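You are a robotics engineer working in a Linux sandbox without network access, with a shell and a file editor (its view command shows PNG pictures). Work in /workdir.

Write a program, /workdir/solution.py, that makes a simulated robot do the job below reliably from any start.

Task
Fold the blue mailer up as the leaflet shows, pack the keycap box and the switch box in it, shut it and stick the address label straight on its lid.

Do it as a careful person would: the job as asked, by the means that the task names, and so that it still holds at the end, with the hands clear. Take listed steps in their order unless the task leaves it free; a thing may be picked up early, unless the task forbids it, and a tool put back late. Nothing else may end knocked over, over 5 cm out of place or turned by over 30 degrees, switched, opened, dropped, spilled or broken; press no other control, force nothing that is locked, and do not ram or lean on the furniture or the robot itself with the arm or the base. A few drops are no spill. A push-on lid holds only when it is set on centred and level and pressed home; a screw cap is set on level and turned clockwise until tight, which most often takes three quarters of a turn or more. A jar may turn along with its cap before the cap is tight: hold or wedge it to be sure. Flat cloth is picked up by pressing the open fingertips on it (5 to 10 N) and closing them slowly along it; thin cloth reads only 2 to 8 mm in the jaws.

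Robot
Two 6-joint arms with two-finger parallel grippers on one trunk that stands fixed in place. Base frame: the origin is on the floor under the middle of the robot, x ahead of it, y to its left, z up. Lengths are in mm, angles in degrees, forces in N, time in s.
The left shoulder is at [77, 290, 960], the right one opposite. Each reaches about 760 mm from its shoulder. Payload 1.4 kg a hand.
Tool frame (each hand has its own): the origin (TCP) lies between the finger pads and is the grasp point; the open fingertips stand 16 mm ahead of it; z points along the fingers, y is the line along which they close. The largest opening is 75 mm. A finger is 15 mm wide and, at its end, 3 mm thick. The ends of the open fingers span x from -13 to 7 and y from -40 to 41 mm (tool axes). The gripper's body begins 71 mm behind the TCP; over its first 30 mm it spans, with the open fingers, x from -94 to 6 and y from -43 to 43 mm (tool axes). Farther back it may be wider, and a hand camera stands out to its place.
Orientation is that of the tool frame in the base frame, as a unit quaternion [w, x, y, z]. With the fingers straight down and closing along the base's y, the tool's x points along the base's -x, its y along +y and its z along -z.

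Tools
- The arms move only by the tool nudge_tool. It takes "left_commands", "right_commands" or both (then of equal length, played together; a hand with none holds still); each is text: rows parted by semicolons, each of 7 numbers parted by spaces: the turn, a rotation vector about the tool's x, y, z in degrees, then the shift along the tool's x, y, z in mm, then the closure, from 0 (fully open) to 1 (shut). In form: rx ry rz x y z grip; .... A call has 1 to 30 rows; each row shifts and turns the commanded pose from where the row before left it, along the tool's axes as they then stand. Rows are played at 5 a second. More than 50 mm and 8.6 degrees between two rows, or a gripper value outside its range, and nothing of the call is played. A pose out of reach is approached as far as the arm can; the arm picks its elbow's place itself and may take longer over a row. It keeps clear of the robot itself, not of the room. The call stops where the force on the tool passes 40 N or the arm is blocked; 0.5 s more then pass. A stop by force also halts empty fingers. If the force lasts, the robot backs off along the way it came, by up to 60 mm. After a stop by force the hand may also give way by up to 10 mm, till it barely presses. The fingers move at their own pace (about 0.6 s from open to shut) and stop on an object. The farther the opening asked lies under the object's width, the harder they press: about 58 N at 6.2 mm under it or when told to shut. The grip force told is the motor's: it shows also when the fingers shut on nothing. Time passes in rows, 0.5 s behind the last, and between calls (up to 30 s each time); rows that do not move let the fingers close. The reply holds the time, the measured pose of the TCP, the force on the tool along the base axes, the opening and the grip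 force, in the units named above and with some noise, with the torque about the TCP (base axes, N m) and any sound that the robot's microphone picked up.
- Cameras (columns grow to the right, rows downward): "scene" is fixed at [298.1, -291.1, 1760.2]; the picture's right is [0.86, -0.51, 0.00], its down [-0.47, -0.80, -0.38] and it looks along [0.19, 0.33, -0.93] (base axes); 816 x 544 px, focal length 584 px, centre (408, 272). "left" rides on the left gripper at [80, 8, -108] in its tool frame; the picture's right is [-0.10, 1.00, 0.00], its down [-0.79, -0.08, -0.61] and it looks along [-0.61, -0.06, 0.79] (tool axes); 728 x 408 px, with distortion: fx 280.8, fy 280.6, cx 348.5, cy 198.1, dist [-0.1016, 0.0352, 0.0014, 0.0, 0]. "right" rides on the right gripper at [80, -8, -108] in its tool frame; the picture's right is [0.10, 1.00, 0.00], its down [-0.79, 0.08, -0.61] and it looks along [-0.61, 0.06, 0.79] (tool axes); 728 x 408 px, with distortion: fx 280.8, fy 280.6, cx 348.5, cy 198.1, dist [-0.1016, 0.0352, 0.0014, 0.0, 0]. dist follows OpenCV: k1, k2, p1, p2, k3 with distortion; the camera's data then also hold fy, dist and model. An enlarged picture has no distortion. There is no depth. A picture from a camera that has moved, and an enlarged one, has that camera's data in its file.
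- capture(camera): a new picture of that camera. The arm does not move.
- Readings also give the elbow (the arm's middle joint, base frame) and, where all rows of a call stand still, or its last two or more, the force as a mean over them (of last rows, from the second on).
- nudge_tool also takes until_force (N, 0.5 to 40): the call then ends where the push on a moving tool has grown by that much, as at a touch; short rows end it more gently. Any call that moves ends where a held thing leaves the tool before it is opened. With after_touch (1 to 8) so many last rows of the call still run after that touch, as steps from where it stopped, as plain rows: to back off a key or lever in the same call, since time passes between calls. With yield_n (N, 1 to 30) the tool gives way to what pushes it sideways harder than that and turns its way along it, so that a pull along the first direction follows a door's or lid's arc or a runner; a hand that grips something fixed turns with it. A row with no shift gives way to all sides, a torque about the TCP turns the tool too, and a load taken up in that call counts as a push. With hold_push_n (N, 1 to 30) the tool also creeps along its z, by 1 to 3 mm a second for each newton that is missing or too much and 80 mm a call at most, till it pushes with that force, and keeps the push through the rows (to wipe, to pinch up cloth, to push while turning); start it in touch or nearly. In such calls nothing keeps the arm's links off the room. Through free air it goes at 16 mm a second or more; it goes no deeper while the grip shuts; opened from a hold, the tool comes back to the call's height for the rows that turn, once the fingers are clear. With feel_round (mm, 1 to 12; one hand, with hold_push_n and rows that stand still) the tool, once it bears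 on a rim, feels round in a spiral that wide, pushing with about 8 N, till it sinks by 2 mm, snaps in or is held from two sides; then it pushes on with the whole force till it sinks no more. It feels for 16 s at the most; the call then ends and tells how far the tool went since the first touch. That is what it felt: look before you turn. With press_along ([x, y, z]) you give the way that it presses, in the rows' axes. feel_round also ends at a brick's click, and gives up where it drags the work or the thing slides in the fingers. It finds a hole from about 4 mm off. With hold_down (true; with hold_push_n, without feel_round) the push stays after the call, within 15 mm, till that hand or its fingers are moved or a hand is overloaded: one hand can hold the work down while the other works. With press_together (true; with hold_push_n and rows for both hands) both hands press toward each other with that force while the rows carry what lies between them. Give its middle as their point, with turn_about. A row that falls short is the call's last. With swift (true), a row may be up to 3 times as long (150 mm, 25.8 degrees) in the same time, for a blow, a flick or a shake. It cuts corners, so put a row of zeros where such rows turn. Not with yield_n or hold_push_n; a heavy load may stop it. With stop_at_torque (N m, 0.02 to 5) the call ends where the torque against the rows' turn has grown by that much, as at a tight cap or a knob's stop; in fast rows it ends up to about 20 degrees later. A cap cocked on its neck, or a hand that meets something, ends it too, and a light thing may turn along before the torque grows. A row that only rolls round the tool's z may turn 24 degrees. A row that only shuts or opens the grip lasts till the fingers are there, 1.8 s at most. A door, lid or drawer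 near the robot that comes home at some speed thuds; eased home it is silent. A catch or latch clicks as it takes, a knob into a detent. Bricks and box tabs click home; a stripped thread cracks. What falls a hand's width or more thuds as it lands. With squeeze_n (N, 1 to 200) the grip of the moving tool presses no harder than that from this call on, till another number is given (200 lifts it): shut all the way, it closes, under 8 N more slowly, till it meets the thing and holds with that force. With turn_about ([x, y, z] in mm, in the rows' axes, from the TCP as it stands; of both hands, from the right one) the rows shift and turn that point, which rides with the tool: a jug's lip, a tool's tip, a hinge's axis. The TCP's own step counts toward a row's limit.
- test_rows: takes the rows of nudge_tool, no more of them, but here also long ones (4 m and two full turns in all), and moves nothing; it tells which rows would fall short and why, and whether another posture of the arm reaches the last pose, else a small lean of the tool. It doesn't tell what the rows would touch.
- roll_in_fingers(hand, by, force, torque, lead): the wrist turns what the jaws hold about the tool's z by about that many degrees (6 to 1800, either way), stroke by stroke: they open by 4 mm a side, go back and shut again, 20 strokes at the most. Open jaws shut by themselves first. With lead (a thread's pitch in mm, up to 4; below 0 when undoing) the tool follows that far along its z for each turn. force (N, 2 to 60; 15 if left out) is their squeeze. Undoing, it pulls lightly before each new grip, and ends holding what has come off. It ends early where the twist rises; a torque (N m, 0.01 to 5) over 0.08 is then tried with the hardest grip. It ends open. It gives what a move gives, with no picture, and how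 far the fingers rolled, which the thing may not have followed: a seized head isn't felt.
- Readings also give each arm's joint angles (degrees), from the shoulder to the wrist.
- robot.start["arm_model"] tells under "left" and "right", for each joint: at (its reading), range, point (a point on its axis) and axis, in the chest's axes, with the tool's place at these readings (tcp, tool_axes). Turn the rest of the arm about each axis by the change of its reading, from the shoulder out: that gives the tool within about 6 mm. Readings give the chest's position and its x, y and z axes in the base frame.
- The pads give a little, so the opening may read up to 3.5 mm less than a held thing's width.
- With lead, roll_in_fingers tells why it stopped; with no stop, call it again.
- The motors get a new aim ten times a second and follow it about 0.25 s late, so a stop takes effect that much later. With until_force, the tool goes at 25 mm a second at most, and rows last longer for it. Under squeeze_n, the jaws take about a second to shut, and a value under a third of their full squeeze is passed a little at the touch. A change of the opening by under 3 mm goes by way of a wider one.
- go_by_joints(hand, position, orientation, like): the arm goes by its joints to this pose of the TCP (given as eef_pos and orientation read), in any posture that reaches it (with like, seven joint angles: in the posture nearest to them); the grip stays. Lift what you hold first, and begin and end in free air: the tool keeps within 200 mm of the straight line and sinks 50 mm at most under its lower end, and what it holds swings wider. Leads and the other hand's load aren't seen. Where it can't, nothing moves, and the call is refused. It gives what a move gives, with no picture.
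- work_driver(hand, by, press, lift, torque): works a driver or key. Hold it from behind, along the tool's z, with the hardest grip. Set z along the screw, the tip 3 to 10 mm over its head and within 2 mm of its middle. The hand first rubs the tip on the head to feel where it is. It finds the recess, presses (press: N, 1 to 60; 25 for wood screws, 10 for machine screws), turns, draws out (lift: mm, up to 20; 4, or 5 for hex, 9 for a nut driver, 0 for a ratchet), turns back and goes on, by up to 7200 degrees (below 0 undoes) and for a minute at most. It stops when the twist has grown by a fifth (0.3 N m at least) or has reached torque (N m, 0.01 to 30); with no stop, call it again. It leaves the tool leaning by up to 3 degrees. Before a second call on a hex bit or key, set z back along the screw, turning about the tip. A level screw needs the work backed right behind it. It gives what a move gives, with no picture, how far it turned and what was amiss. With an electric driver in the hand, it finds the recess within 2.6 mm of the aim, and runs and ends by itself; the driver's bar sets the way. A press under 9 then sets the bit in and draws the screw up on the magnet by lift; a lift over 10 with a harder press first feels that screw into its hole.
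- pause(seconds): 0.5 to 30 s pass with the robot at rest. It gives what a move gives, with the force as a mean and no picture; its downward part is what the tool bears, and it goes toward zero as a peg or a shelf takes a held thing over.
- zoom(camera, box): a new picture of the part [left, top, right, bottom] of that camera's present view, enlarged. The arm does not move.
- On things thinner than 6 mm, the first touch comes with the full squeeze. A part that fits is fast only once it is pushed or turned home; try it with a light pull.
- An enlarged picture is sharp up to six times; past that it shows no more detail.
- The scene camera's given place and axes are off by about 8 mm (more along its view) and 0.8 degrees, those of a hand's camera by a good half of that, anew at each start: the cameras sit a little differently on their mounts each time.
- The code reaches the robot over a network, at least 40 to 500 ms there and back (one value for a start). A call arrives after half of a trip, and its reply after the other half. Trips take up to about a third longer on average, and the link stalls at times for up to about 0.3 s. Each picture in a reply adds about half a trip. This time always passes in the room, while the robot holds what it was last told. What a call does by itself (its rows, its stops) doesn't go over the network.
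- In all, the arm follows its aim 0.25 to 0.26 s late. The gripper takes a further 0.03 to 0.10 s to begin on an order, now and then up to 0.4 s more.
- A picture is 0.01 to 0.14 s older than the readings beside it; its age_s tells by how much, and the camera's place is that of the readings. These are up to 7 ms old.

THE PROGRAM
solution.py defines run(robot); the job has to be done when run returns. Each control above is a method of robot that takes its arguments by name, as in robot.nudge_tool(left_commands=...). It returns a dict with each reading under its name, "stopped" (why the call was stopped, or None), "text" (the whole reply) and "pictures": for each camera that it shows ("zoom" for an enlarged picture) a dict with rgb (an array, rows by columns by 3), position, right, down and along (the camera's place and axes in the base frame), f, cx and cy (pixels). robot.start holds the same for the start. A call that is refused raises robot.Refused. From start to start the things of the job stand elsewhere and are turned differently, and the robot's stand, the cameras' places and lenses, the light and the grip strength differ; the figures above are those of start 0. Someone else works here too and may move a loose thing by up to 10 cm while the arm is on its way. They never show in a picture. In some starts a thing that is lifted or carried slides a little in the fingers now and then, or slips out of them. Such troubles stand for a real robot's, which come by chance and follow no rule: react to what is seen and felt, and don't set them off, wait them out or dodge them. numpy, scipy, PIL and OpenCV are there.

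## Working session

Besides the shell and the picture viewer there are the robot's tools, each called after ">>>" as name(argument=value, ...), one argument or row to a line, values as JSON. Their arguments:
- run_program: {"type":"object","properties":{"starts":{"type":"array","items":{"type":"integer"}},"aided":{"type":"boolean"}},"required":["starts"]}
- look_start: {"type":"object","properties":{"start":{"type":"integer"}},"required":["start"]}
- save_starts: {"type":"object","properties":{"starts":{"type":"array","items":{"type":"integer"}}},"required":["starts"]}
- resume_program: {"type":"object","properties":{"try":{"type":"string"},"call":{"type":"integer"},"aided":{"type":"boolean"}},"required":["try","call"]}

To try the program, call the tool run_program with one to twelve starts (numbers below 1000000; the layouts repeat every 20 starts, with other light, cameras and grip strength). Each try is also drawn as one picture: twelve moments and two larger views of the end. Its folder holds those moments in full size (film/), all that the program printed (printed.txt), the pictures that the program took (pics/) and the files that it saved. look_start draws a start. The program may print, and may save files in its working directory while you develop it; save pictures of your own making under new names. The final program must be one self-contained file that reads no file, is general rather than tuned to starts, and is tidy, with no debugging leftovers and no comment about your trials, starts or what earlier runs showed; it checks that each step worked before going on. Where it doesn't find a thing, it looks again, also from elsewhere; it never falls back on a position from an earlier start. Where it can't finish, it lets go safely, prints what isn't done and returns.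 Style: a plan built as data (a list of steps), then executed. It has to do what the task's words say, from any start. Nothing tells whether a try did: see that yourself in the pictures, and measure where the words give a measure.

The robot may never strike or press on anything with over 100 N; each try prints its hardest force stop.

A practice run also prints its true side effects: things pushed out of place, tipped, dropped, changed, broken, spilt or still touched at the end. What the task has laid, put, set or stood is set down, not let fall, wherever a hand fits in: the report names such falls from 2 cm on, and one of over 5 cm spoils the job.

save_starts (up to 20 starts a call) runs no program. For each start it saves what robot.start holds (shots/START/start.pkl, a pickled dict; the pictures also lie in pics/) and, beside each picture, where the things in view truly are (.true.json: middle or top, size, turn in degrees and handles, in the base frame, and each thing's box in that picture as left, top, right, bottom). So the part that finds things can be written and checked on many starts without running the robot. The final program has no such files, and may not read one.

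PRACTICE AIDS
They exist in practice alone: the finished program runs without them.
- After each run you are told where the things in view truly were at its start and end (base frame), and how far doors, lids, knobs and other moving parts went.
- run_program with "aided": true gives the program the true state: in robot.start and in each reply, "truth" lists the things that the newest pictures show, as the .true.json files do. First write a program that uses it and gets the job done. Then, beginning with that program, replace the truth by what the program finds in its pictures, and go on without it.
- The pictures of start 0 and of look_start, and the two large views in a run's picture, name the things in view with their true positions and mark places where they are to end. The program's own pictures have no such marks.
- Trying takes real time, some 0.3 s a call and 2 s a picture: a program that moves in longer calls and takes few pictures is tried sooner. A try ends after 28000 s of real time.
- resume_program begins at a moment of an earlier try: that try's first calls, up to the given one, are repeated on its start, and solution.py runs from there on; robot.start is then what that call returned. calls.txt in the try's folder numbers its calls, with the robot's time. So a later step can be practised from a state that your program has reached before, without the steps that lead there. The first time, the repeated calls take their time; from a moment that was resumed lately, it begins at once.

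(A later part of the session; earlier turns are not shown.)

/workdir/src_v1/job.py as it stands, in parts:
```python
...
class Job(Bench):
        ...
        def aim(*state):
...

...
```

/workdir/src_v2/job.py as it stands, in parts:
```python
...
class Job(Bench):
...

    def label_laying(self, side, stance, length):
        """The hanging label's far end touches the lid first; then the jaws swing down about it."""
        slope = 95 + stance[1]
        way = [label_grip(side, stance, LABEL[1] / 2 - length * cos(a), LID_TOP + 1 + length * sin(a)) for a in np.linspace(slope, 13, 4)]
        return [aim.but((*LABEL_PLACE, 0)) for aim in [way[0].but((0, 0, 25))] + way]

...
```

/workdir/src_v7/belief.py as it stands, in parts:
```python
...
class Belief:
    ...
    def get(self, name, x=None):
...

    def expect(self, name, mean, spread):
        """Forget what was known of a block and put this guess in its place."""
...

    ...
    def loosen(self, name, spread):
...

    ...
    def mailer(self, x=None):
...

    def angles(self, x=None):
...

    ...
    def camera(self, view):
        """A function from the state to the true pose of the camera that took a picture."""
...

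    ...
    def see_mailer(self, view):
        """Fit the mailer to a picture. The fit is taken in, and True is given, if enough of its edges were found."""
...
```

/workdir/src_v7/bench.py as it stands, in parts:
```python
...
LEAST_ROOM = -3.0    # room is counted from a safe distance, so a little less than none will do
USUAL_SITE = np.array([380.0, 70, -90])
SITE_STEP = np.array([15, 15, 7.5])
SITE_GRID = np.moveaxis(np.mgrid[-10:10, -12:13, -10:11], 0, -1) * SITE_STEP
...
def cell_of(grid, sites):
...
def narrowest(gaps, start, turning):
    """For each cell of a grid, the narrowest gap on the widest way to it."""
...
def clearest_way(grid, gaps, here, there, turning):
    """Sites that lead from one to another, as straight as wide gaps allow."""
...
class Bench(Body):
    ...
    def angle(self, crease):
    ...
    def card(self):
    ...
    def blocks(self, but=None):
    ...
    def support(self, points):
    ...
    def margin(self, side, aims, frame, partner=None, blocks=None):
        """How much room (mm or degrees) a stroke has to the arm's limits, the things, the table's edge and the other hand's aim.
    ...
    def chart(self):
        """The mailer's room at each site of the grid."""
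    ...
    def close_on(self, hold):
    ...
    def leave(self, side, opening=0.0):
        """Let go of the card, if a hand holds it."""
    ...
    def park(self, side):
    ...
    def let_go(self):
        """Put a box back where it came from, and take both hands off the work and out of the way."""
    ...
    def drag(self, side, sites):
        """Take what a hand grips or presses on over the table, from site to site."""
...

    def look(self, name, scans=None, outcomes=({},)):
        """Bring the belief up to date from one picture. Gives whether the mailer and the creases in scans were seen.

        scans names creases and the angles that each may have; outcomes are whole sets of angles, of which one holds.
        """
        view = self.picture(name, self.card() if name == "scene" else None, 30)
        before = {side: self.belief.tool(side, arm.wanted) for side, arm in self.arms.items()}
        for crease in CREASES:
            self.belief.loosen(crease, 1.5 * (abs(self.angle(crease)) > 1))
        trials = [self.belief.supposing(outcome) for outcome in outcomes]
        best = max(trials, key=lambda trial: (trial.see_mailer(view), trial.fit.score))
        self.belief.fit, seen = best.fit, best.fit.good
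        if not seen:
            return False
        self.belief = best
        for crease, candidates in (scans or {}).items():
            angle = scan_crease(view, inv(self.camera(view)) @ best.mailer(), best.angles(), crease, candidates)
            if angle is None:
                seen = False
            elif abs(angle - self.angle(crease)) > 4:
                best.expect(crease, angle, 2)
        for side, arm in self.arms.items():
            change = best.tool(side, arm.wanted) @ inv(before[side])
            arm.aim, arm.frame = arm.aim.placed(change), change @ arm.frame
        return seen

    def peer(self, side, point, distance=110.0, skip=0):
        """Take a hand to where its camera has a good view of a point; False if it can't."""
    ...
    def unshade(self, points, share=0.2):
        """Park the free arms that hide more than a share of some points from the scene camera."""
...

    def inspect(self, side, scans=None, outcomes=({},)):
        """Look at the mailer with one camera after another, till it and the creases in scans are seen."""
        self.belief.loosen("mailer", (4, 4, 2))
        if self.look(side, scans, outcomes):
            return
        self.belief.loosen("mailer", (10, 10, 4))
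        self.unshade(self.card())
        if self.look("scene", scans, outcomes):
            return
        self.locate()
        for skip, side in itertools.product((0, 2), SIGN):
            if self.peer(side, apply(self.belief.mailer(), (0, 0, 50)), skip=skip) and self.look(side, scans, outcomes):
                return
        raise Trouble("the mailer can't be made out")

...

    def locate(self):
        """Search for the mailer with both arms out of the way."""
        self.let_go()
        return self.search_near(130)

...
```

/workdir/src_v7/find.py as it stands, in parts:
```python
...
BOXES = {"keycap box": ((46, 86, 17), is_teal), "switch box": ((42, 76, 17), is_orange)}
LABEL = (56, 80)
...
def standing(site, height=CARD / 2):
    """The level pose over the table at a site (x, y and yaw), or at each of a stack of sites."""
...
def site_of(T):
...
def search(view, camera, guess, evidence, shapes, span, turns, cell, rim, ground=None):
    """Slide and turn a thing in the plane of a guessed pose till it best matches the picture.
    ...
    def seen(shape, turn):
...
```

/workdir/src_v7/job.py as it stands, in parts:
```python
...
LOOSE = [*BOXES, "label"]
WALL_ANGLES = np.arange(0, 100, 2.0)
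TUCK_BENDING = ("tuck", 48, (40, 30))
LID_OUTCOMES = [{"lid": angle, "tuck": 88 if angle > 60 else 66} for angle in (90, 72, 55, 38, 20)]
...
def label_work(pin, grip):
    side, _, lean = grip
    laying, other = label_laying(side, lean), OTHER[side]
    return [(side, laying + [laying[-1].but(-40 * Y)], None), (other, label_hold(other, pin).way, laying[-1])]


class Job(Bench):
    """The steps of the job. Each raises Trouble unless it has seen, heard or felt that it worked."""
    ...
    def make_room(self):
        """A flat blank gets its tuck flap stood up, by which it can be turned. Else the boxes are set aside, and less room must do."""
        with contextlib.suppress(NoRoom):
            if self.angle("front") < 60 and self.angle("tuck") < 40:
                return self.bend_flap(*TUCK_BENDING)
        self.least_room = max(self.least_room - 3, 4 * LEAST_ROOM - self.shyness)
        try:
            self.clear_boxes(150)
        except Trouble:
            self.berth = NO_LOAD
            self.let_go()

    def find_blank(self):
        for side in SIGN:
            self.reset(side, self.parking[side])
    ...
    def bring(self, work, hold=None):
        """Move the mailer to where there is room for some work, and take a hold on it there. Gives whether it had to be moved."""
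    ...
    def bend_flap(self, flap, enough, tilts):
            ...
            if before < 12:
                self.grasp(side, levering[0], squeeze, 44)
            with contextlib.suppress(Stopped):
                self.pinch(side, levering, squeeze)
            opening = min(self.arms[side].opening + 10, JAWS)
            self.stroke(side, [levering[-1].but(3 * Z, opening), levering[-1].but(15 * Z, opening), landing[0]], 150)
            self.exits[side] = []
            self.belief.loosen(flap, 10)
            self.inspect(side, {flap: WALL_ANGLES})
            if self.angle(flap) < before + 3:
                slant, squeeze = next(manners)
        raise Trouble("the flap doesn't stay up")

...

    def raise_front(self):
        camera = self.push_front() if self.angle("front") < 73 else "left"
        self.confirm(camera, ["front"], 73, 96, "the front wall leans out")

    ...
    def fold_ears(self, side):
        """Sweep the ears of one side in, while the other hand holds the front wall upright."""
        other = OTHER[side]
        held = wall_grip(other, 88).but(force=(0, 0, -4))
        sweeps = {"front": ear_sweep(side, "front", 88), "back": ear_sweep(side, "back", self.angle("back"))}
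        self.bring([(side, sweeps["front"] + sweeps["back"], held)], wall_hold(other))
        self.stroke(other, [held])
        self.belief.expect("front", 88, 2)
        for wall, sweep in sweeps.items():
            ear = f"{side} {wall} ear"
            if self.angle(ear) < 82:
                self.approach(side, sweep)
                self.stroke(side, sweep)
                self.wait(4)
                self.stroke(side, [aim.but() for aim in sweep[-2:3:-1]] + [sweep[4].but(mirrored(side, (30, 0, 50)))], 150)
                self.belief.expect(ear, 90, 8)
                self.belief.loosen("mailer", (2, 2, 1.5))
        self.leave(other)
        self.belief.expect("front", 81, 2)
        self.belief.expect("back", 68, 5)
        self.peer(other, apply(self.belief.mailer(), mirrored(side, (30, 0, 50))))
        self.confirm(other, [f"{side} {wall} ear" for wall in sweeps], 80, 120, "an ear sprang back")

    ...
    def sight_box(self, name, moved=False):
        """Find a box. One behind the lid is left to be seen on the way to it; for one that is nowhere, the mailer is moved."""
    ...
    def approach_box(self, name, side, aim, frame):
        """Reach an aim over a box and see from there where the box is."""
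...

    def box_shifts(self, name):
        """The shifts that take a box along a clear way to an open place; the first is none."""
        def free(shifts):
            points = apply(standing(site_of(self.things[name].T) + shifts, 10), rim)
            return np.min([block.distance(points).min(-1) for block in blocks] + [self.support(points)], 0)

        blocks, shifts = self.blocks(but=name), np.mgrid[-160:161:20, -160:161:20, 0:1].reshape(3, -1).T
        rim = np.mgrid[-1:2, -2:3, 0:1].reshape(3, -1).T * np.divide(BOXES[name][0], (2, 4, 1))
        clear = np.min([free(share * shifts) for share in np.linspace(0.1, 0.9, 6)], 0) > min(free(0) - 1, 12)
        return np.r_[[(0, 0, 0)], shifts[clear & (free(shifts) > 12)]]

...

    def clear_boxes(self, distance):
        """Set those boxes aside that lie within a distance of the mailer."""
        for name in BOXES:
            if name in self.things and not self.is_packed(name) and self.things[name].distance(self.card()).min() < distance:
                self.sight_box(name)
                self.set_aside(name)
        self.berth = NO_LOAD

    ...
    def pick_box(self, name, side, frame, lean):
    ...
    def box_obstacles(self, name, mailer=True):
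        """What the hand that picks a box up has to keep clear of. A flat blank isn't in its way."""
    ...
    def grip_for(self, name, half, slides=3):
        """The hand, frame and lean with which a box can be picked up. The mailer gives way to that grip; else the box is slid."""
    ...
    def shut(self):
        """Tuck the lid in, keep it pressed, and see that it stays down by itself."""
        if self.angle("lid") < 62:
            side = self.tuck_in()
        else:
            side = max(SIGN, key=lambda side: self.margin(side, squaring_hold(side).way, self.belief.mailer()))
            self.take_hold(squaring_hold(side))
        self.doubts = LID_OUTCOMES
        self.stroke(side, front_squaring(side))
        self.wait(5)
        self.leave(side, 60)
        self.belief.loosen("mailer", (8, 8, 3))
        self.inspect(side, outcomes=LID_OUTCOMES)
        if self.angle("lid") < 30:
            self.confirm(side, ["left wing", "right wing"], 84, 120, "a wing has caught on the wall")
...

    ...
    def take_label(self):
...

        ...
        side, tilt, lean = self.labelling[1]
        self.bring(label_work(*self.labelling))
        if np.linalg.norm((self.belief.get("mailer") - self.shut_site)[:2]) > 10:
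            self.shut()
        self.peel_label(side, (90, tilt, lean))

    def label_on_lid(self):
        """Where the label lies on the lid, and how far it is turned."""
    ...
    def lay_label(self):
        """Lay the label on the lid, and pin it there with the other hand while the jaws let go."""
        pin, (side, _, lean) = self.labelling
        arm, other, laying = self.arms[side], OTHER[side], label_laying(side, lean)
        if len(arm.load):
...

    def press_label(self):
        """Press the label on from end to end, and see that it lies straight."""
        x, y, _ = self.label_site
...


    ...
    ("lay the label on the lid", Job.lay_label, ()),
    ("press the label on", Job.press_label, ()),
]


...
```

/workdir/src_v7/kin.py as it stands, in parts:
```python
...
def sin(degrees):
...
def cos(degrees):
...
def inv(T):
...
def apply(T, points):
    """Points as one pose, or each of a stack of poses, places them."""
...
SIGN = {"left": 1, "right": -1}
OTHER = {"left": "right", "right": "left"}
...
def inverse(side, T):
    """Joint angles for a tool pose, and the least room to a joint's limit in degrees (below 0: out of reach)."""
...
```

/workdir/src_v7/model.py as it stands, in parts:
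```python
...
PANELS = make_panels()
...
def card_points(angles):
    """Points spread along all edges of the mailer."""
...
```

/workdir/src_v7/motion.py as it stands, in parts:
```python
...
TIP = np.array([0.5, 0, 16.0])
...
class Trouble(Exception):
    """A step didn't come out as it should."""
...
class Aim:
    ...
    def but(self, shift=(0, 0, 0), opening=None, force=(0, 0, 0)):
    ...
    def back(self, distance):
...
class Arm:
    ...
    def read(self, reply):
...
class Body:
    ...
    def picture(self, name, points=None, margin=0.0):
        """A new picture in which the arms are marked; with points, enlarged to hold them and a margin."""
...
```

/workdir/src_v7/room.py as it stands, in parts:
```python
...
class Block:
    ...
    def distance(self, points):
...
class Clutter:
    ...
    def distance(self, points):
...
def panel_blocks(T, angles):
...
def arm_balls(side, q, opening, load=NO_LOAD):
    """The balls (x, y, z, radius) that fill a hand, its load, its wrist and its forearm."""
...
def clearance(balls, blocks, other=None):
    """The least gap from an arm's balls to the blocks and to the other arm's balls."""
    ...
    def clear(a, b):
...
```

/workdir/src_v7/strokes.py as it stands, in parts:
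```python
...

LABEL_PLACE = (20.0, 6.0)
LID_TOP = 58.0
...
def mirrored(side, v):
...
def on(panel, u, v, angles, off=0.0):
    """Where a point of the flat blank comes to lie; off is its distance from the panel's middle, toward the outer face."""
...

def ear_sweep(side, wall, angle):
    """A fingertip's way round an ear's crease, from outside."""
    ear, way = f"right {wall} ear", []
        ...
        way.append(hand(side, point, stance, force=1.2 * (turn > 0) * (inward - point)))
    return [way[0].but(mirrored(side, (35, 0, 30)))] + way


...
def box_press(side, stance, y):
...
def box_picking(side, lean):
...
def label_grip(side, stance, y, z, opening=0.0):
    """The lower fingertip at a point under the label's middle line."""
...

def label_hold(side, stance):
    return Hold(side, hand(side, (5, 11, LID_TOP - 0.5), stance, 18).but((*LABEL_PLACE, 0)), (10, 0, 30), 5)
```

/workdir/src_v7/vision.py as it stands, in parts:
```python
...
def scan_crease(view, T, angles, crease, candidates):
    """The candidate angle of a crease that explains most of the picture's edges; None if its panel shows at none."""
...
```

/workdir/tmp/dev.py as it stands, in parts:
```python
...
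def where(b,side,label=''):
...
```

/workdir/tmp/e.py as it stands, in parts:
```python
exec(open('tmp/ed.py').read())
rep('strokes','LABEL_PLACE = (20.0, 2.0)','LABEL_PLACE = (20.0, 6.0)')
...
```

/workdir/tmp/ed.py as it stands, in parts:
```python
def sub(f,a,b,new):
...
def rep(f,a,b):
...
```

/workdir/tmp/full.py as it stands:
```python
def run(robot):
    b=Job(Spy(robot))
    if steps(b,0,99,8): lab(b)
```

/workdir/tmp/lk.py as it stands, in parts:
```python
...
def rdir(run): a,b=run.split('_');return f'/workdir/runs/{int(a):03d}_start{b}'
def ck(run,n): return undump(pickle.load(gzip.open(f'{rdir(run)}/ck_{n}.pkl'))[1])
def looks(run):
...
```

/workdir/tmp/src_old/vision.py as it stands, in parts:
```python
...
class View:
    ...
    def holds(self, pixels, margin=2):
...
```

View /workdir/tmp/a.png

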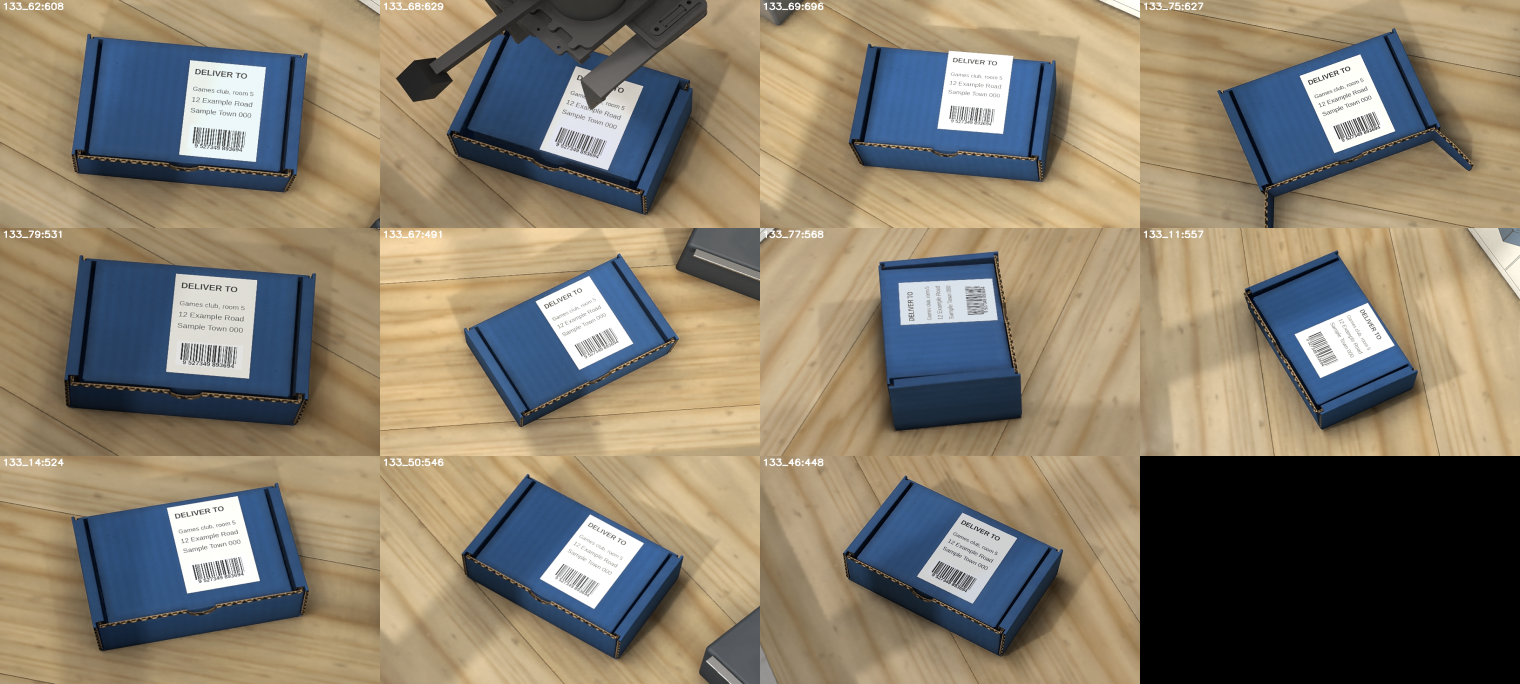

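```bash
cd /workdir && cat tmp/ed.py && grep -n "scans\|WALL_ANGLES\|self.confirm" src/*.py | cut -c1-170 && cat > tmp/e1.py <<'E'
exec(open('tmp/ed.py').read())
# scans by crease name
rep('bench','''    def look(self, name, scans=None, outcomes=({},)):
        """Bring the belief up to date from one picture. Gives whether the mailer and the creases in scans were seen.

        scans names creases and the angles that each may have; outcomes are whole sets of angles, of which one holds.
''','''    def look(self, name, scans=(), outcomes=({},)):
        """Bring the belief up to date from one picture. Gives whether the mailer and the creases in scans were seen.

        scans names creases that may have any angle; outcomes are whole sets of angles, of which one holds.
''')
rep('bench','''        for crease, candidates in (scans or {}).items():
''','''        for crease in scans:
            candidates = FLAP_ANGLES if crease.endswith(("ear", "wing")) else WALL_ANGLES
''')
rep('bench','''USUAL_SITE = np''','''WALL_ANGLES = np.arange(0, 97, 2.0)
FLAP_ANGLES = np.arange(-60, 121, 2.0)
USUAL_SITE = np''')
sub('bench','    def inspect(self','    def locate(self','''    def inspect(self, side, scans=(), outcomes=({},)):
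        """Look at the mailer with one camera after another, till it and the creases in scans are seen.

        A flap that shows in none of the pictures doesn't stand out from the rest, and keeps the angle that it was given.
        """
        self.belief.loosen("mailer", (4, 4, 2))
        if self.look(side, scans, outcomes):
            return
        self.belief.loosen("mailer", (10, 10, 4))
        self.unshade(self.card())
        if self.look("scene", scans, outcomes):
            return
        found = self.locate()
        for skip, side in itertools.product((0, 2), SIGN):
            if self.peer(side, apply(self.belief.mailer(), (0, 0, 50)), skip=skip) and self.look(side, scans, outcomes):
                return
        if not found:
            raise Trouble("the mailer can't be made out")

    def confirm(self, side, creases, least, complaint):
        """See that creases are folded at least so far; if they don't seem to be, a second look from elsewhere decides."""
        for again in (False, True):
            if again:
                self.peer(side, apply(self.belief.mailer(), (0, 0, 50)))
                for crease in creases:
                    self.belief.loosen(crease, 5)
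            self.inspect(side, creases)
            self.doubts = [{}]
            if min(map(self.angle, creases)) >= least:
                return
        raise Trouble(complaint)

''')
import re
s=open('src/job.py').read()
s=s.replace('WALL_ANGLES = np.arange(0, 100, 2.0)\n','').replace('{flap: WALL_ANGLES}','[flap]')
s=re.sub(r'(self\.confirm\(.*?, \d+), \d+, "',r'\1, "',s)
open('src/job.py','w').write(s)
rep('job','''        self.confirm(camera, ["front"], 73, "the front wall leans out")
''','''        self.confirm(camera, ["front"], 73, "the front wall leans out")
        self.let_go()
        self.inspect("scene", [side + " front ear" for side in SIGN])
''')
rep('job','''    def raise_front(self):
''','''    def raise_front(self):
        """Stand the front wall up, and see how far the side flaps have bent its ears back."""
''')
rep('job','''        sweeps = {"front": ear_sweep(side, "front", 88), "back": ear_sweep(side, "back", self.angle("back"))}
''','''        sweeps = {wall: ear_sweep(side, wall, angle, self.angle(f"{side} {wall} ear")) for wall, angle in (("front", 88), ("back", self.angle("back")))}
''')
rep('strokes','''def ear_sweep(side, wall, angle):
    """A fingertip's way round an ear's crease, from outside."""''','''def ear_sweep(side, wall, angle, now):
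    """A fingertip's way round an ear's crease, from outside. It begins farther out if the ear is now bent back."""''')
rep('strokes','''    return [way[0].but(mirrored(side, (35, 0, 30)))] + way
''','''    bent = on(ear, 130, v, {wall: angle, ear: min(now + 12, 0)}) - on(ear, 130, v, {wall: angle})
    return [way[0].but(mirrored(side, bent + shift)) for shift in ((35, 0, 30), (0, 0, 0))] + way[1:]
''')
# label
rep('strokes','LABEL_PLACE = (20.0, 6.0)','LABEL_PLACE = (20.0, 3.0)')
sub('strokes','def label_laying(','def label_hold(','''def label_laying(side, tilt, lean):
    """The hanging label's far end touches the lid first; then the jaws swing down about it.

    The tilt and lean with which they took it decide how deep it sits between them.
    """
    way = [label_grip(side, (90, -50, lean), LABEL[1] / 2 - 70 * cos(slope), LID_TOP + 1 + 70 * sin(slope)) for slope in np.linspace(45, 13, 4)]
    deeper = (tilt + 52) / 4 + lean / 5
    return [aim.but((*LABEL_PLACE, 0) + deeper * Y) for aim in [way[0].but(25 * Z)] + way]


''')
rep('job','''    side, _, lean = grip
    laying, other = label_laying(side, lean), OTHER[side]
    return [(side, laying + [laying[-1].but(-40 * Y)], None), (other, label_hold(other, pin).way, laying[-1])]''','''    side, laying = grip[0], label_laying(*grip)
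    return [(side, laying + [laying[-1].but(-40 * Y)], None), (OTHER[side], label_hold(OTHER[side], pin).way, laying[-1])]''')
rep('job','''        pin, (side, _, lean) = self.labelling
        arm, other, laying = self.arms[side], OTHER[side], label_laying(side, lean)''','''        pin, (side, tilt, lean) = self.labelling
        arm, other, laying = self.arms[side], OTHER[side], label_laying(side, tilt, lean)''')
rep('job','''        self.bring(label_work(*self.labelling))
        if np.linalg.norm((self.belief.get("mailer") - self.shut_site)[:2]) > 10:
''','''        if self.bring(label_work(*self.labelling)) or np.linalg.norm((self.belief.get("mailer") - self.shut_site)[:2]) > 8:
''')
rep('job','''        self.belief.loosen("mailer", (8, 8, 3))
        self.inspect(side, outcomes=LID_OUTCOMES)
''','''        self.let_go()
        self.belief.loosen("mailer", (8, 8, 3))
        self.inspect("scene", outcomes=LID_OUTCOMES)
''')
E
python3 tmp/e1.py; grep -n "self.confirm" src/job.py; cat src/belief.py | sed -n 1,141p
```

```text
def sub(f,a,b,new):
    f='/workdir/src/'+f+'.py';s=open(f).read();i=s.index(a);j=s.index(b,i) if b else len(s);open(f,'w').write(s[:i]+new+s[j:])
def rep(f,a,b):
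    f='/workdir/src/'+f+'.py';s=open(f).read();assert a in s,a;open(f,'w').write(s.replace(a,b))
src/bench.py:300:    def look(self, name, scans=None, outcomes=({},)):
src/bench.py:301:        """Bring the belief up to date from one picture. Gives whether the mailer and the creases in scans were seen.
src/bench.py:303:        scans names creases and the angles that each may have; outcomes are whole sets of angles, of which one holds.
src/bench.py:315:        for crease, candidates in (scans or {}).items():
src/bench.py:341:    def inspect(self, side, scans=None, outcomes=({},)):
src/bench.py:342:        """Look at the mailer with one camera after another, till it and the creases in scans are seen."""
src/bench.py:344:        if self.look(side, scans, outcomes):
src/bench.py:348:        if self.look("scene", scans, outcomes):
src/bench.py:352:            if self.peer(side, apply(self.belief.mailer(), (0, 0, 50)), skip=skip) and self.look(side, scans, outcomes):
src/bench.py:358:        scans = {crease: np.arange(0, most + 1, 2.0) for crease in creases}
src/bench.py:364:            self.inspect(side, scans)
src/job.py:6:WALL_ANGLES = np.arange(0, 100, 2.0)
src/job.py:246:            self.inspect(side, {flap: WALL_ANGLES})
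src/job.py:273:        self.confirm(camera, ["front"], 73, 96, "the front wall leans out")
src/job.py:315:        self.confirm(side, ["back"], 74, 96, "the back wall leans out")
src/job.py:338:        self.confirm(other, [f"{side} {wall} ear" for wall in sweeps], 80, 120, "an ear sprang back")
src/job.py:597:        self.confirm(other, ["tuck"], 50, 100, "the tuck flap sprang back")
src/job.py:610:            return self.confirm(other, [wing], 84, 120, "the wing sprang back")
src/job.py:624:        self.confirm(other, [wing], 84, 120, "the wing sprang back")
src/job.py:673:            self.confirm(side, ["left wing", "right wing"], 84, 120, "a wing has caught on the wall")
272:        self.confirm(camera, ["front"], 73, "the front wall leans out")
316:        self.confirm(side, ["back"], 74, "the back wall leans out")
339:        self.confirm(other, [f"{side} {wall} ear" for wall in sweeps], 80, "an ear sprang back")
598:        self.confirm(other, ["tuck"], 50, "the tuck flap sprang back")
611:            return self.confirm(other, [wing], 84, "the wing sprang back")
625:        self.confirm(other, [wing], 84, "the wing sprang back")
675:            self.confirm(side, ["left wing", "right wing"], 84, "a wing has caught on the wall")


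# ---------------------------------------------------------------- what is known of the robot and the mailer

LINK_MASSES = (1.2, 0.9, 0.45, 0.4, 0.6)


def gravity_torque(side, q):
    T, at, along = forward(side, q)
    places = np.array([(at[1] + at[2]) / 2, (at[2] + at[3]) / 2, (at[3] + at[4]) / 2, at[4], apply(T, (-44, 0, -90))])
    moments = cross(places - at[:, None], np.outer(LINK_MASSES, -9.81e-3 * Z)) @ along[..., None]
    return np.triu(moments[..., 0], -1).sum(1)


USUAL_TORQUE = gravity_torque("left", (30, 30, 90, 50, 90, 0))


class Belief:
    """A Kalman filter over the errors of the arms and cameras, the mailer's place and its creases' angles."""

    def __init__(self):
        blocks = {"scene": ([0] * 6, [9, 9, 12, 0.8, 0.8, 0.8]), "mailer": ([0] * 3, [30, 30, 6])}
        blocks.update({name: ([0], [0.05]) for name in CREASES})
        for side in SIGN:
            blocks[side + " offset"] = ([0] * 6, [1.5, 1.5, 1.5, 2, 2, 2])
            blocks[side + " sag"] = ([0, 0.05, 0.25, 0.2, 0, 0], [0.01, 0.1, 0.2, 0.5, 0.5, 0.01])
            blocks[side + " base"] = ([0] * 6, [7, 7, 5, 0.6, 0.6, 0.1])
            blocks[side + " mount"] = ([0] * 6, [3, 3, 4.5, 0.35, 0.35, 0.35])
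        ends = np.cumsum([len(mean) for mean, _ in blocks.values()])
        self.index = {name: np.arange(end - len(blocks[name][0]), end) for name, end in zip(blocks, ends)}
        self.x = np.concatenate([mean for mean, _ in blocks.values()]).astype(float)
        self.P = np.diag(np.concatenate([spread for _, spread in blocks.values()]) ** 2)
        self.locked, self.fit = set(), None

    def get(self, name, x=None):
        return (self.x if x is None else x)[self.index[name]]

    def expect(self, name, mean, spread):
        """Forget what was known of a block and put this guess in its place."""
        i = self.index[name]
        self.x[i] = mean
        self.P[i, :] = self.P[:, i] = 0
        self.P[i, i] = np.square(spread)

    def supposing(self, angles):
        """A copy in which some creases have about these angles."""
        other = copy.deepcopy(self)
        for crease, angle in angles.items():
            other.expect(crease, angle, 7)
        return other

    def lock(self, crease, angle):
        self.expect(crease, angle, 0.05)
        self.locked.add(crease)

    def loosen(self, name, spread):
        if name not in self.locked:
            self.P[self.index[name], self.index[name]] += np.square(spread)

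    def spread(self, name):
        return np.sqrt(self.P[self.index[name], self.index[name]])

    def mailer(self, x=None):
        return standing(self.get("mailer", x))

    def angles(self, x=None):
        return {name: self.get(name, x)[0] for name in CREASES}

    def base(self, side, x=None):
        foot = pose(p=FOOT[side])
        return foot @ twist(self.get(side + " base", x)) @ inv(foot)

    def bend(self, side, torque, x=None):
        return self.get(side + " offset", x) + self.get(side + " sag", x) * torque

    def tool(self, side, q, x=None, torque=None):
        """The true tool pose at the joint readings q."""
        torque = gravity_torque(side, q) if torque is None else torque
        return self.base(side, x) @ forward(side, q + self.bend(side, torque, x))[0]

    def joints(self, side, T):
        """The joint readings at which the tool truly is at T."""
        q = inverse(side, inv(self.base(side)) @ T)[0]
        return q - self.bend(side, gravity_torque(side, q))

    def camera(self, view):
        """A function from the state to the true pose of the camera that took a picture."""
        name, q = view.name, view.q
        if name == "scene":
            return lambda x=None: view.told @ twist(self.get("scene", x))
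        mount, torque = inv(forward(name, q)[0]) @ view.told, gravity_torque(name, q)
        return lambda x=None: self.tool(name, q, x, torque) @ mount @ twist(self.get(name + " mount", x))

    def jacobian(self, measure):
        here = measure(self.x)
        return np.stack([(measure(self.x + 0.01 * e) - here) / 0.01 for e in np.eye(len(self.x))], 1)

    def observe(self, miss, noise):
        """Take in that miss(state) is zero but for noise; False if that is too unlikely."""
        H, off = self.jacobian(miss), miss(self.x)
        sureness = np.linalg.inv(H @ self.P @ H.T + np.eye(len(H)) * noise ** 2)
        if off @ sureness @ off > 16:
            return False
        gain = self.P @ H.T @ sureness
        self.x, self.P = self.x - gain @ off, self.P - gain @ H @ self.P
        return True

    def see_mailer(self, view):
        """Fit the mailer to a picture. The fit is taken in, and True is given, if enough of its edges were found."""
        camera = self.camera(view)
        T = inv(camera()) @ self.mailer()
        loose = [crease for crease in CREASES if self.spread(crease) > 0.3]
        creases = np.array([self.index[crease][0] for crease in loose], int)

        def measure(x):
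            D = inv(T) @ inv(camera(x)) @ self.mailer(x)
            return np.r_[D[:3, 3], rotvec(D[:3, :3]), (x - self.x)[creases]]

        H = self.jacobian(measure)
        play = [0.2] * 3 + [0.1] * 3 if view.name == "scene" else [0.8] * 3 + [0.2] * 3
        S = H @ self.P @ H.T + np.diag(np.square(play + [0.02] * len(loose)))
        L, angles = np.linalg.cholesky(S), self.angles()

        def model(u):
            y = L @ u
            return T @ twist(y), {**angles, **dict(zip(loose, self.x[creases] + y[6:]))}

        doubt = 2.5 * np.sqrt(np.diag(S)).max() * view.focal[0] / np.linalg.norm(T[:3, 3])
        reaches = [reach for reach in (60, 36, 22, 14) if reach < 1.5 * doubt] + [8, 5, 3]
        fits = [fit_outline(view, model, np.zeros(len(S)), reaches)]
        if fits[0][2].score < 0.8 * fits[0][2].found:
            shifts = H[:, self.index["mailer"]] @ [(9, -9, 0, 0), (0, 0, 9, -9), (0, 0, 0, 0)]
            fits += [fit_outline(view, model, start, reaches) for start in np.linalg.solve(L, shifts).T]
        u, cov, self.fit = max(fits, key=lambda fit: fit[2].score - fit[0] @ fit[0] / 2)
        if not self.fit.good:
            return False
        gain = self.P @ H.T @ np.linalg.inv(S)
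        self.x = self.x + gain @ L @ u
        self.P = self.P - gain @ (S - L @ cov @ L.T) @ gain.T
        self.P = (self.P + self.P.T) / 2
        return True
```

```bash
cd /workdir && cat > tmp/e2.py <<'E'
exec(open('tmp/ed.py').read())
rep('job','''        self.let_go()
        self.belief.loosen("mailer", (8, 8, 3))
        self.inspect("scene", outcomes=LID_OUTCOMES)''','''        self.unshade(self.card(), 0.02)
        self.belief.loosen("mailer", (8, 8, 3))
        self.inspect("scene", outcomes=LID_OUTCOMES)''')
rep('job','''        self.let_go()
        self.inspect("scene", [side + " front ear"''','''        self.unshade(self.card(), 0.02)
        self.inspect("scene", [side + " front ear"''')
sub('job','    def box_shifts(','    def clear_boxes(','''    def box_chart(self, name):
        """A grid of sites round a box, the room that it has at each, and a toll for ending there."""
        now = site_of(self.things[name].T)
        grid, rim = now + SITE_GRID[:, :, 10:11], np.mgrid[-1:2, -2:3, 0:1].reshape(3, -1).T * np.divide(BOXES[name][0], (2, 4, 1))
        points, lengths = apply(standing(grid.reshape(-1, 3), 10), rim), np.linalg.norm(grid - now, axis=-1).ravel()
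        gaps = np.min([block.distance(points).min(-1) for block in self.blocks(but=name)] + [self.support(points)], 0)
        return grid, gaps.reshape(grid.shape[:3]), lengths / 20 + 1000 * ((gaps < 12) & (lengths > 1))

    def slide_box(self, name, worth):
        """Drag a box under the fingertips, along a clear way, to the site that is worth most."""
        def room(hold, sites):
            return self.margin(hold.side, hold.way, standing(sites), blocks=blocks).clip(max=14)

        now, blocks, (grid, gaps, tolls) = site_of(self.things[name].T), self.blocks(but=name), self.box_chart(name)
        sites, start = grid.reshape(-1, 3), cell_of(grid, now)
        stances = itertools.product(range(-90, 181, 30), (0, -20, 20), (0, -20, 20, 40))
        holds = [box_press(side, stance, y) for stance in stances for side in SIGN for y in (0, -15, 15)]
        holds = sorted(holds, key=lambda hold: -room(hold, now) - hold.aim.T[2, 3] / 8)[:24:2]
        charts = [np.where(gaps > min(gaps[start] - 1, 12), room(hold, sites).reshape(gaps.shape), -100) for hold in holds]
        rooms = np.array([narrowest(chart, start, False).clip(max=chart[start]).ravel() for chart in charts])
        row, column = np.unravel_index((np.minimum(rooms, 5 * rooms) + worth(sites) - tolls).argmax(), rooms.shape)
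        hold, site = holds[row], sites[column]
        if rooms[row, column] < 3 * self.least_room:
            raise Trouble(f"the {name} can't be reached")
        if not np.allclose(site, now):
            self.approach_box(name, hold.side, hold.way[0], standing(now))
            self.close_on(hold)
            self.drag(hold.side, clearest_way(grid, np.minimum(charts[row], gaps - 10), now, site, False))
            self.things[name].T[:3, 3] += site - now
            self.leave(hold.side)
            self.sight_box(name)

    def set_aside(self, name):
        """Lift a box and set it down out of the mailer's way, where it can be picked up again."""
        side, frame, lean = self.grip_for(name, "left")
        grid, _, tolls = self.box_chart(name)
        shifts = grid.reshape(-1, 3) - site_of(self.things[name].T)
        card = np.concatenate([self.card(), apply(standing(USUAL_SITE), card_points({}))])
        away = cdist((frame[:3, 3] + shifts)[:, :2], card[:, :2]).min(1).clip(max=140)
        rooms = self.margin(side, box_picking(side, lean), standing(site_of(frame) + shifts), blocks=self.box_obstacles(name))
        shift = shifts[(away / 4 + 2 * rooms.clip(max=16) - tolls).argmax()]
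        if not np.allclose(shift, 0):
            self.pick_box(name, side, frame, lean)
            self.arms[side].origin = self.arms[side].origin.but(shift)
            self.let_go()
            self.sight_box(name)
            self.inspect("scene")

''')
rep('job','''        """Press the label on from end to end, and see that it lies straight."""''','''        """Press the label on from end to end."""''')
rep('job','''        self.let_go()
        self.inspect("scene")
        if (np.abs(self.label_on_lid()) > (41, 11, 6)).any():
''','''
    def check_label(self):
        """See that the label lies straight and wholly on the lid, and leave the hands clear."""
        self.let_go()
        self.inspect("scene")
        site = self.label_on_lid()
        self.let_go()
        if (np.abs(site) > (41, 11, 6)).any():
''')
rep('job','''    ("press the label on", Job.press_label, ()),
''','''    ("press the label on", Job.press_label, ()),
    ("see the label lie straight", Job.check_label, ()),
''')
E
python3 tmp/e2.py; cat > tmp/t61.py <<'E'
exec(open('/workdir/tmp/lk.py').read())
class Stop(Exception): pass
def dr(s,side,ss): print(side,np.round(ss)[:,:2].tolist())
Job.approach_box=Job.close_on=Job.leave=Job.sight_box=lambda *a,**k:None
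Job.drag=dr;Job.bring=lambda *a:print('bring')
for r in('133_61','133_62','133_69'):
    b=ck(r,14);name='switch box';t=time.time()
    g=b.grip_for(name,'right');print(r,g[0],site_of(g[1]),g[2],time.time()-t)
E
python3 tmp/t61.py; cat > tmp/ts.py <<'E'
exec(open('/workdir/tmp/lk.py').read())
import re
SH={'left front ear':'LFE','right front ear':'RFE','left back ear':'LBE','right back ear':'RBE','left wing':'LW','right wing':'RW'}
for s in sys.argv[1:]:
    log=open(rdir(f'133_{s}')+'/log.txt').read();E=looks(f'133_{s}');out=[]
    for step,cs in((10,['left front ear','left back ear']),(11,['right front ear','right back ear']),(17,['right wing']),(18,['left wing'])):
        m=re.search(rf'## {step} .*? call (\d+)',log)
        if not m: continue
        k=max(k for k in E if k<=int(m.group(1)));v,B=get(E[k]);B.see_mailer(v)
        out+=[f"{SH[c]}={scan_crease(v,inv(B.camera(v)())@B.mailer(),B.angles(),c,FLAP_ANGLES)}" for c in cs]
    n=int(re.search(r'## 6 .*? call (\d+)',log).group(1));k=min(k for k in E if k>n and E[k]['view'][2]['name']=='scene');v,B=get(E[k]);B.see_mailer(v)
    out+=[f"|{scan_crease(v,inv(B.camera(v)())@B.mailer(),B.angles(),c+' front ear',FLAP_ANGLES)}" for c in SIGN]
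    print(s,*out,flush=True)
E
(python3 tmp/ts.py 75 62 68 69 79 61 & python3 tmp/ts.py 67 77 11 14 50 46; wait)
```

```text
left [[261.0, -196.0], [261.0, -181.0], [257.0, -166.0], [250.0, -151.0], [246.0, -136.0], [250.0, -121.0], [257.0, -106.0], [265.0, -91.0], [272.0, -76.0], [276.0, -61.0], [276.0, -46.0], [276.0, -31.0], [276.0, -16.0]]
133_61 left [276. -16. 134.] 33 3.776083469390869
right [[212.0, -183.0], [224.0, -168.0], [227.0, -153.0], [227.0, -138.0], [227.0, -123.0], [231.0, -108.0], [242.0, -93.0], [257.0, -78.0], [272.0, -63.0], [287.0, -52.0], [302.0, -45.0], [317.0, -33.0], [332.0, -18.0], [347.0, -3.0]]
133_62 left [347.4  -3.4 -79. ] 27 3.687368392944336
right [[250.0, -329.0], [265.0, -333.0], [280.0, -340.0], [295.0, -344.0], [310.0, -344.0], [325.0, -348.0], [340.0, -355.0], [355.0, -359.0]]
133_69 right [ 355.4 -359.1  -79. ] 40 3.669686794281006
67 LFE=96.0 LBE=96.0 RFE=94.0 RBE=88.0 RW=94.0 LW=94.0 |-10.0 |None
75 LFE=-34.0 LBE=100.0 RFE=-34.0 RBE=94.0 RW=94.0 LW=92.0 |None |-34.0
62 LFE=94.0 LBE=120.0 RFE=94.0 RBE=92.0 RW=94.0 LW=86.0 |-8.0 |None
77 LFE=92.0 LBE=100.0 RFE=98.0 RBE=92.0 RW=96.0 LW=82.0 |2.0 |None
68 LFE=94.0 LBE=90.0 RFE=90.0 RBE=94.0 RW=120.0 LW=92.0 |None |-16.0
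11 LFE=90.0 LBE=84.0 RFE=96.0 RBE=96.0 RW=96.0 LW=98.0 |-8.0 |None
69 LFE=98.0 LBE=90.0 RFE=92.0 RBE=94.0 RW=94.0 LW=100.0 |None |-4.0
14 LFE=94.0 LBE=86.0 RFE=96.0 RBE=94.0 RW=94.0 LW=94.0 |0.0 |None
79 LFE=94.0 LBE=90.0 RFE=94.0 RBE=88.0 RW=96.0 LW=96.0 |-6.0 |None
50 LFE=94.0 LBE=90.0 RFE=98.0 RBE=84.0 RW=96.0 LW=104.0 |-2.0 |None
61 LFE=94.0 LBE=82.0 RFE=92.0 RBE=94.0 |2.0 |None
46 LFE=96.0 LBE=92.0 RFE=98.0 RBE=90.0 RW=96.0 LW=94.0 |-8.0 |None
```

```bash
cd /workdir && cat > tmp/e3.py <<'E'
exec(open('tmp/ed.py').read())
rep('job','''        self.inspect("scene", [side + " front ear" for side in SIGN])
''','''        ears = [side + " front ear" for side in SIGN]
        self.look("scene", ears)
        for ear in ears:
            self.belief.expect(ear, min(map(self.angle, ears)), 2)
''')
rep('job','see how far the side flaps have bent its ears back.','see how far the side flaps have bent its ears back; they bend both alike.')
E
python3 tmp/e3.py; time W=330 ./dry 2 15 1 8
```

```text
2 cpu 83 robot s 747 
  bend front wall's edge up: NOROOM:0 <00l> [234,99,-79]:16 <01l> [335,115,-57]:16 [320,130,-57]:4:card-keyc,1.1clut
  raise front wall: <11r> [350,130,-57]:7 NOROOM:0 !l203[23, 142, -9, 459] aside[30. 30.]->[381. 361.]:0 !r215[38, 28, -1, 357] slider[ 15. 120.]:0 !r61[28, 35, -1, 294] !r469[23, 50, -1, 291] <00l> [335,160,-72]:15 [320,175,-72]:-3:3.1clut,card-keyc,0.0trunk
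  fold left side: NOROOM:0 !l203[33, 172, -10, 488] aside[-120.    0.]->[261. 361.]:0 slider[15.  0.]:0 <0> [380,130,-87]:3:1.3trunk,0.0clut,0.1clut,card-feed
  fold right side: <1> [365,250,-72]:3:0.1labe,0.1feed,2.0clut,0.0labe
15 cpu 55 robot s 718 
  bend front wall's edge up: <01l> [305,25,-68]:1:0.1trunk,card-feed,card-clut,card-keyc
  raise front wall: NOROOM:0 <00l> [304,24,-68]:2:0.0jfar,card-feed,card-clut,0.1jfar !l203[18, 207, -10, 434] aside[75.  0.]->[502. 249.]:0 !r215[38, 31, -3, 353] slider[ 75. -15.]:0 !r61[37, 46, -3, 353] !r469[30, 121, -3, 381] !l203[40, 43, -9, 177] aside[  0. -75.]->[ 220. -235.]:0 [335,55,-68]:1:card-feed,card-keyc
  lift lid: [275,100,-83]:14 [290,70,-75]:7 !via4:-5 <10l>
  pack switch box: slider[75.  0.]:0
1 cpu 48 robot s 655 
  fold left side: <0> [305,55,-128]:6:2.4trunk,3.0trunk,1.3trunk,0.0j4 [305,55,-128]:6:2.4trunk,3.0trunk,1.3trunk,4.0j6 !r404[11, -4, 74, 85]
  pack keycap box: slidel[  60. -105.]:0 !row8/10,-2,-9,gaps[61, 53, 46, 39, 31, 22, 14, 9, 5, 5],start61 !l61[22, 205, 25, -5] !row0/4,-2,-9,gaps[5, 5, 10, 15],start5 !l469[20, 205, 78, -5]
  pack switch box: slider[105. 165.]:0 [365,190,-75]:16
8 cpu 47 robot s 678 
  raise front wall: <10l> [365,70,-128]:2:card-keyc,1.1trunk,2.1trunk,1.1feed
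  stand tuck flap up: <00r> [305,85,-128]:5:0.0jfar,card-clut,0.1jfar,card-feed
  lift lid: [335,85,-143]:1:card-feed,0.0jfar,card-clut [275,55,-120]:-3:0.0jfar,card-clut,card-feed !via4:-3 !r172[0, 107, 72, 147] !r217[0, 154, 40, 130] <01r>
  pack switch box: slider[120. 180.]:0
real	2m11.356s
user	3m52.637s
sys	0m0.650s
```

```bash
cd /workdir && cat > tmp/e4.py <<'E'
exec(open('tmp/ed.py').read())
rep('job','''        if not np.allclose(site, now):
            self.approach_box''','''        if not np.allclose(site, now):
            self.park(OTHER[hold.side])
            self.approach_box''')
E
python3 tmp/e4.py; cat > tmp/te.py <<'E'
exec(open('/workdir/tmp/lk.py').read())
for now in (0,-34,-60):
    print(now,[apply(a.T,TIP).round().tolist() for a in ear_sweep('left','front',88,now)[:4]],on('left front ear',-122,-65,{'front':88,'left front ear':now}).round())
    A={'front':88,'left front ear':now}
    print([round(clearance(arm_balls('left',inverse('left',standing((380,40,-100))@a.T)[0],0),[panel_blocks(standing((380,40,-100)),A)[list(PANELS).index('left front ear')]])) for a in ear_sweep('left','front',88,now)[:4]])
E
python3 tmp/te.py; cp -r src src_v8; ./mk tmp/full.py
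```

```text
0 [[-139.0, -68.0, 44.0], [-104.0, -68.0, 14.0], [-109.0, -55.0, 14.0], [-108.0, -41.0, 15.0]] [-122.  -51.   14.]
[19, 0, -3, -3]
-34 [[-135.0, -88.0, 43.0], [-100.0, -88.0, 13.0], [-109.0, -55.0, 14.0], [-108.0, -41.0, 15.0]] [-114.  -76.   14.]
[21, -1, 8, 18]
-60 [[-122.0, -108.0, 43.0], [-87.0, -108.0, 13.0], [-109.0, -55.0, 14.0], [-108.0, -41.0, 15.0]] [-99. -90.  13.]
[24, 3, 20, 26]
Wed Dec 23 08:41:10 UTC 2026
```

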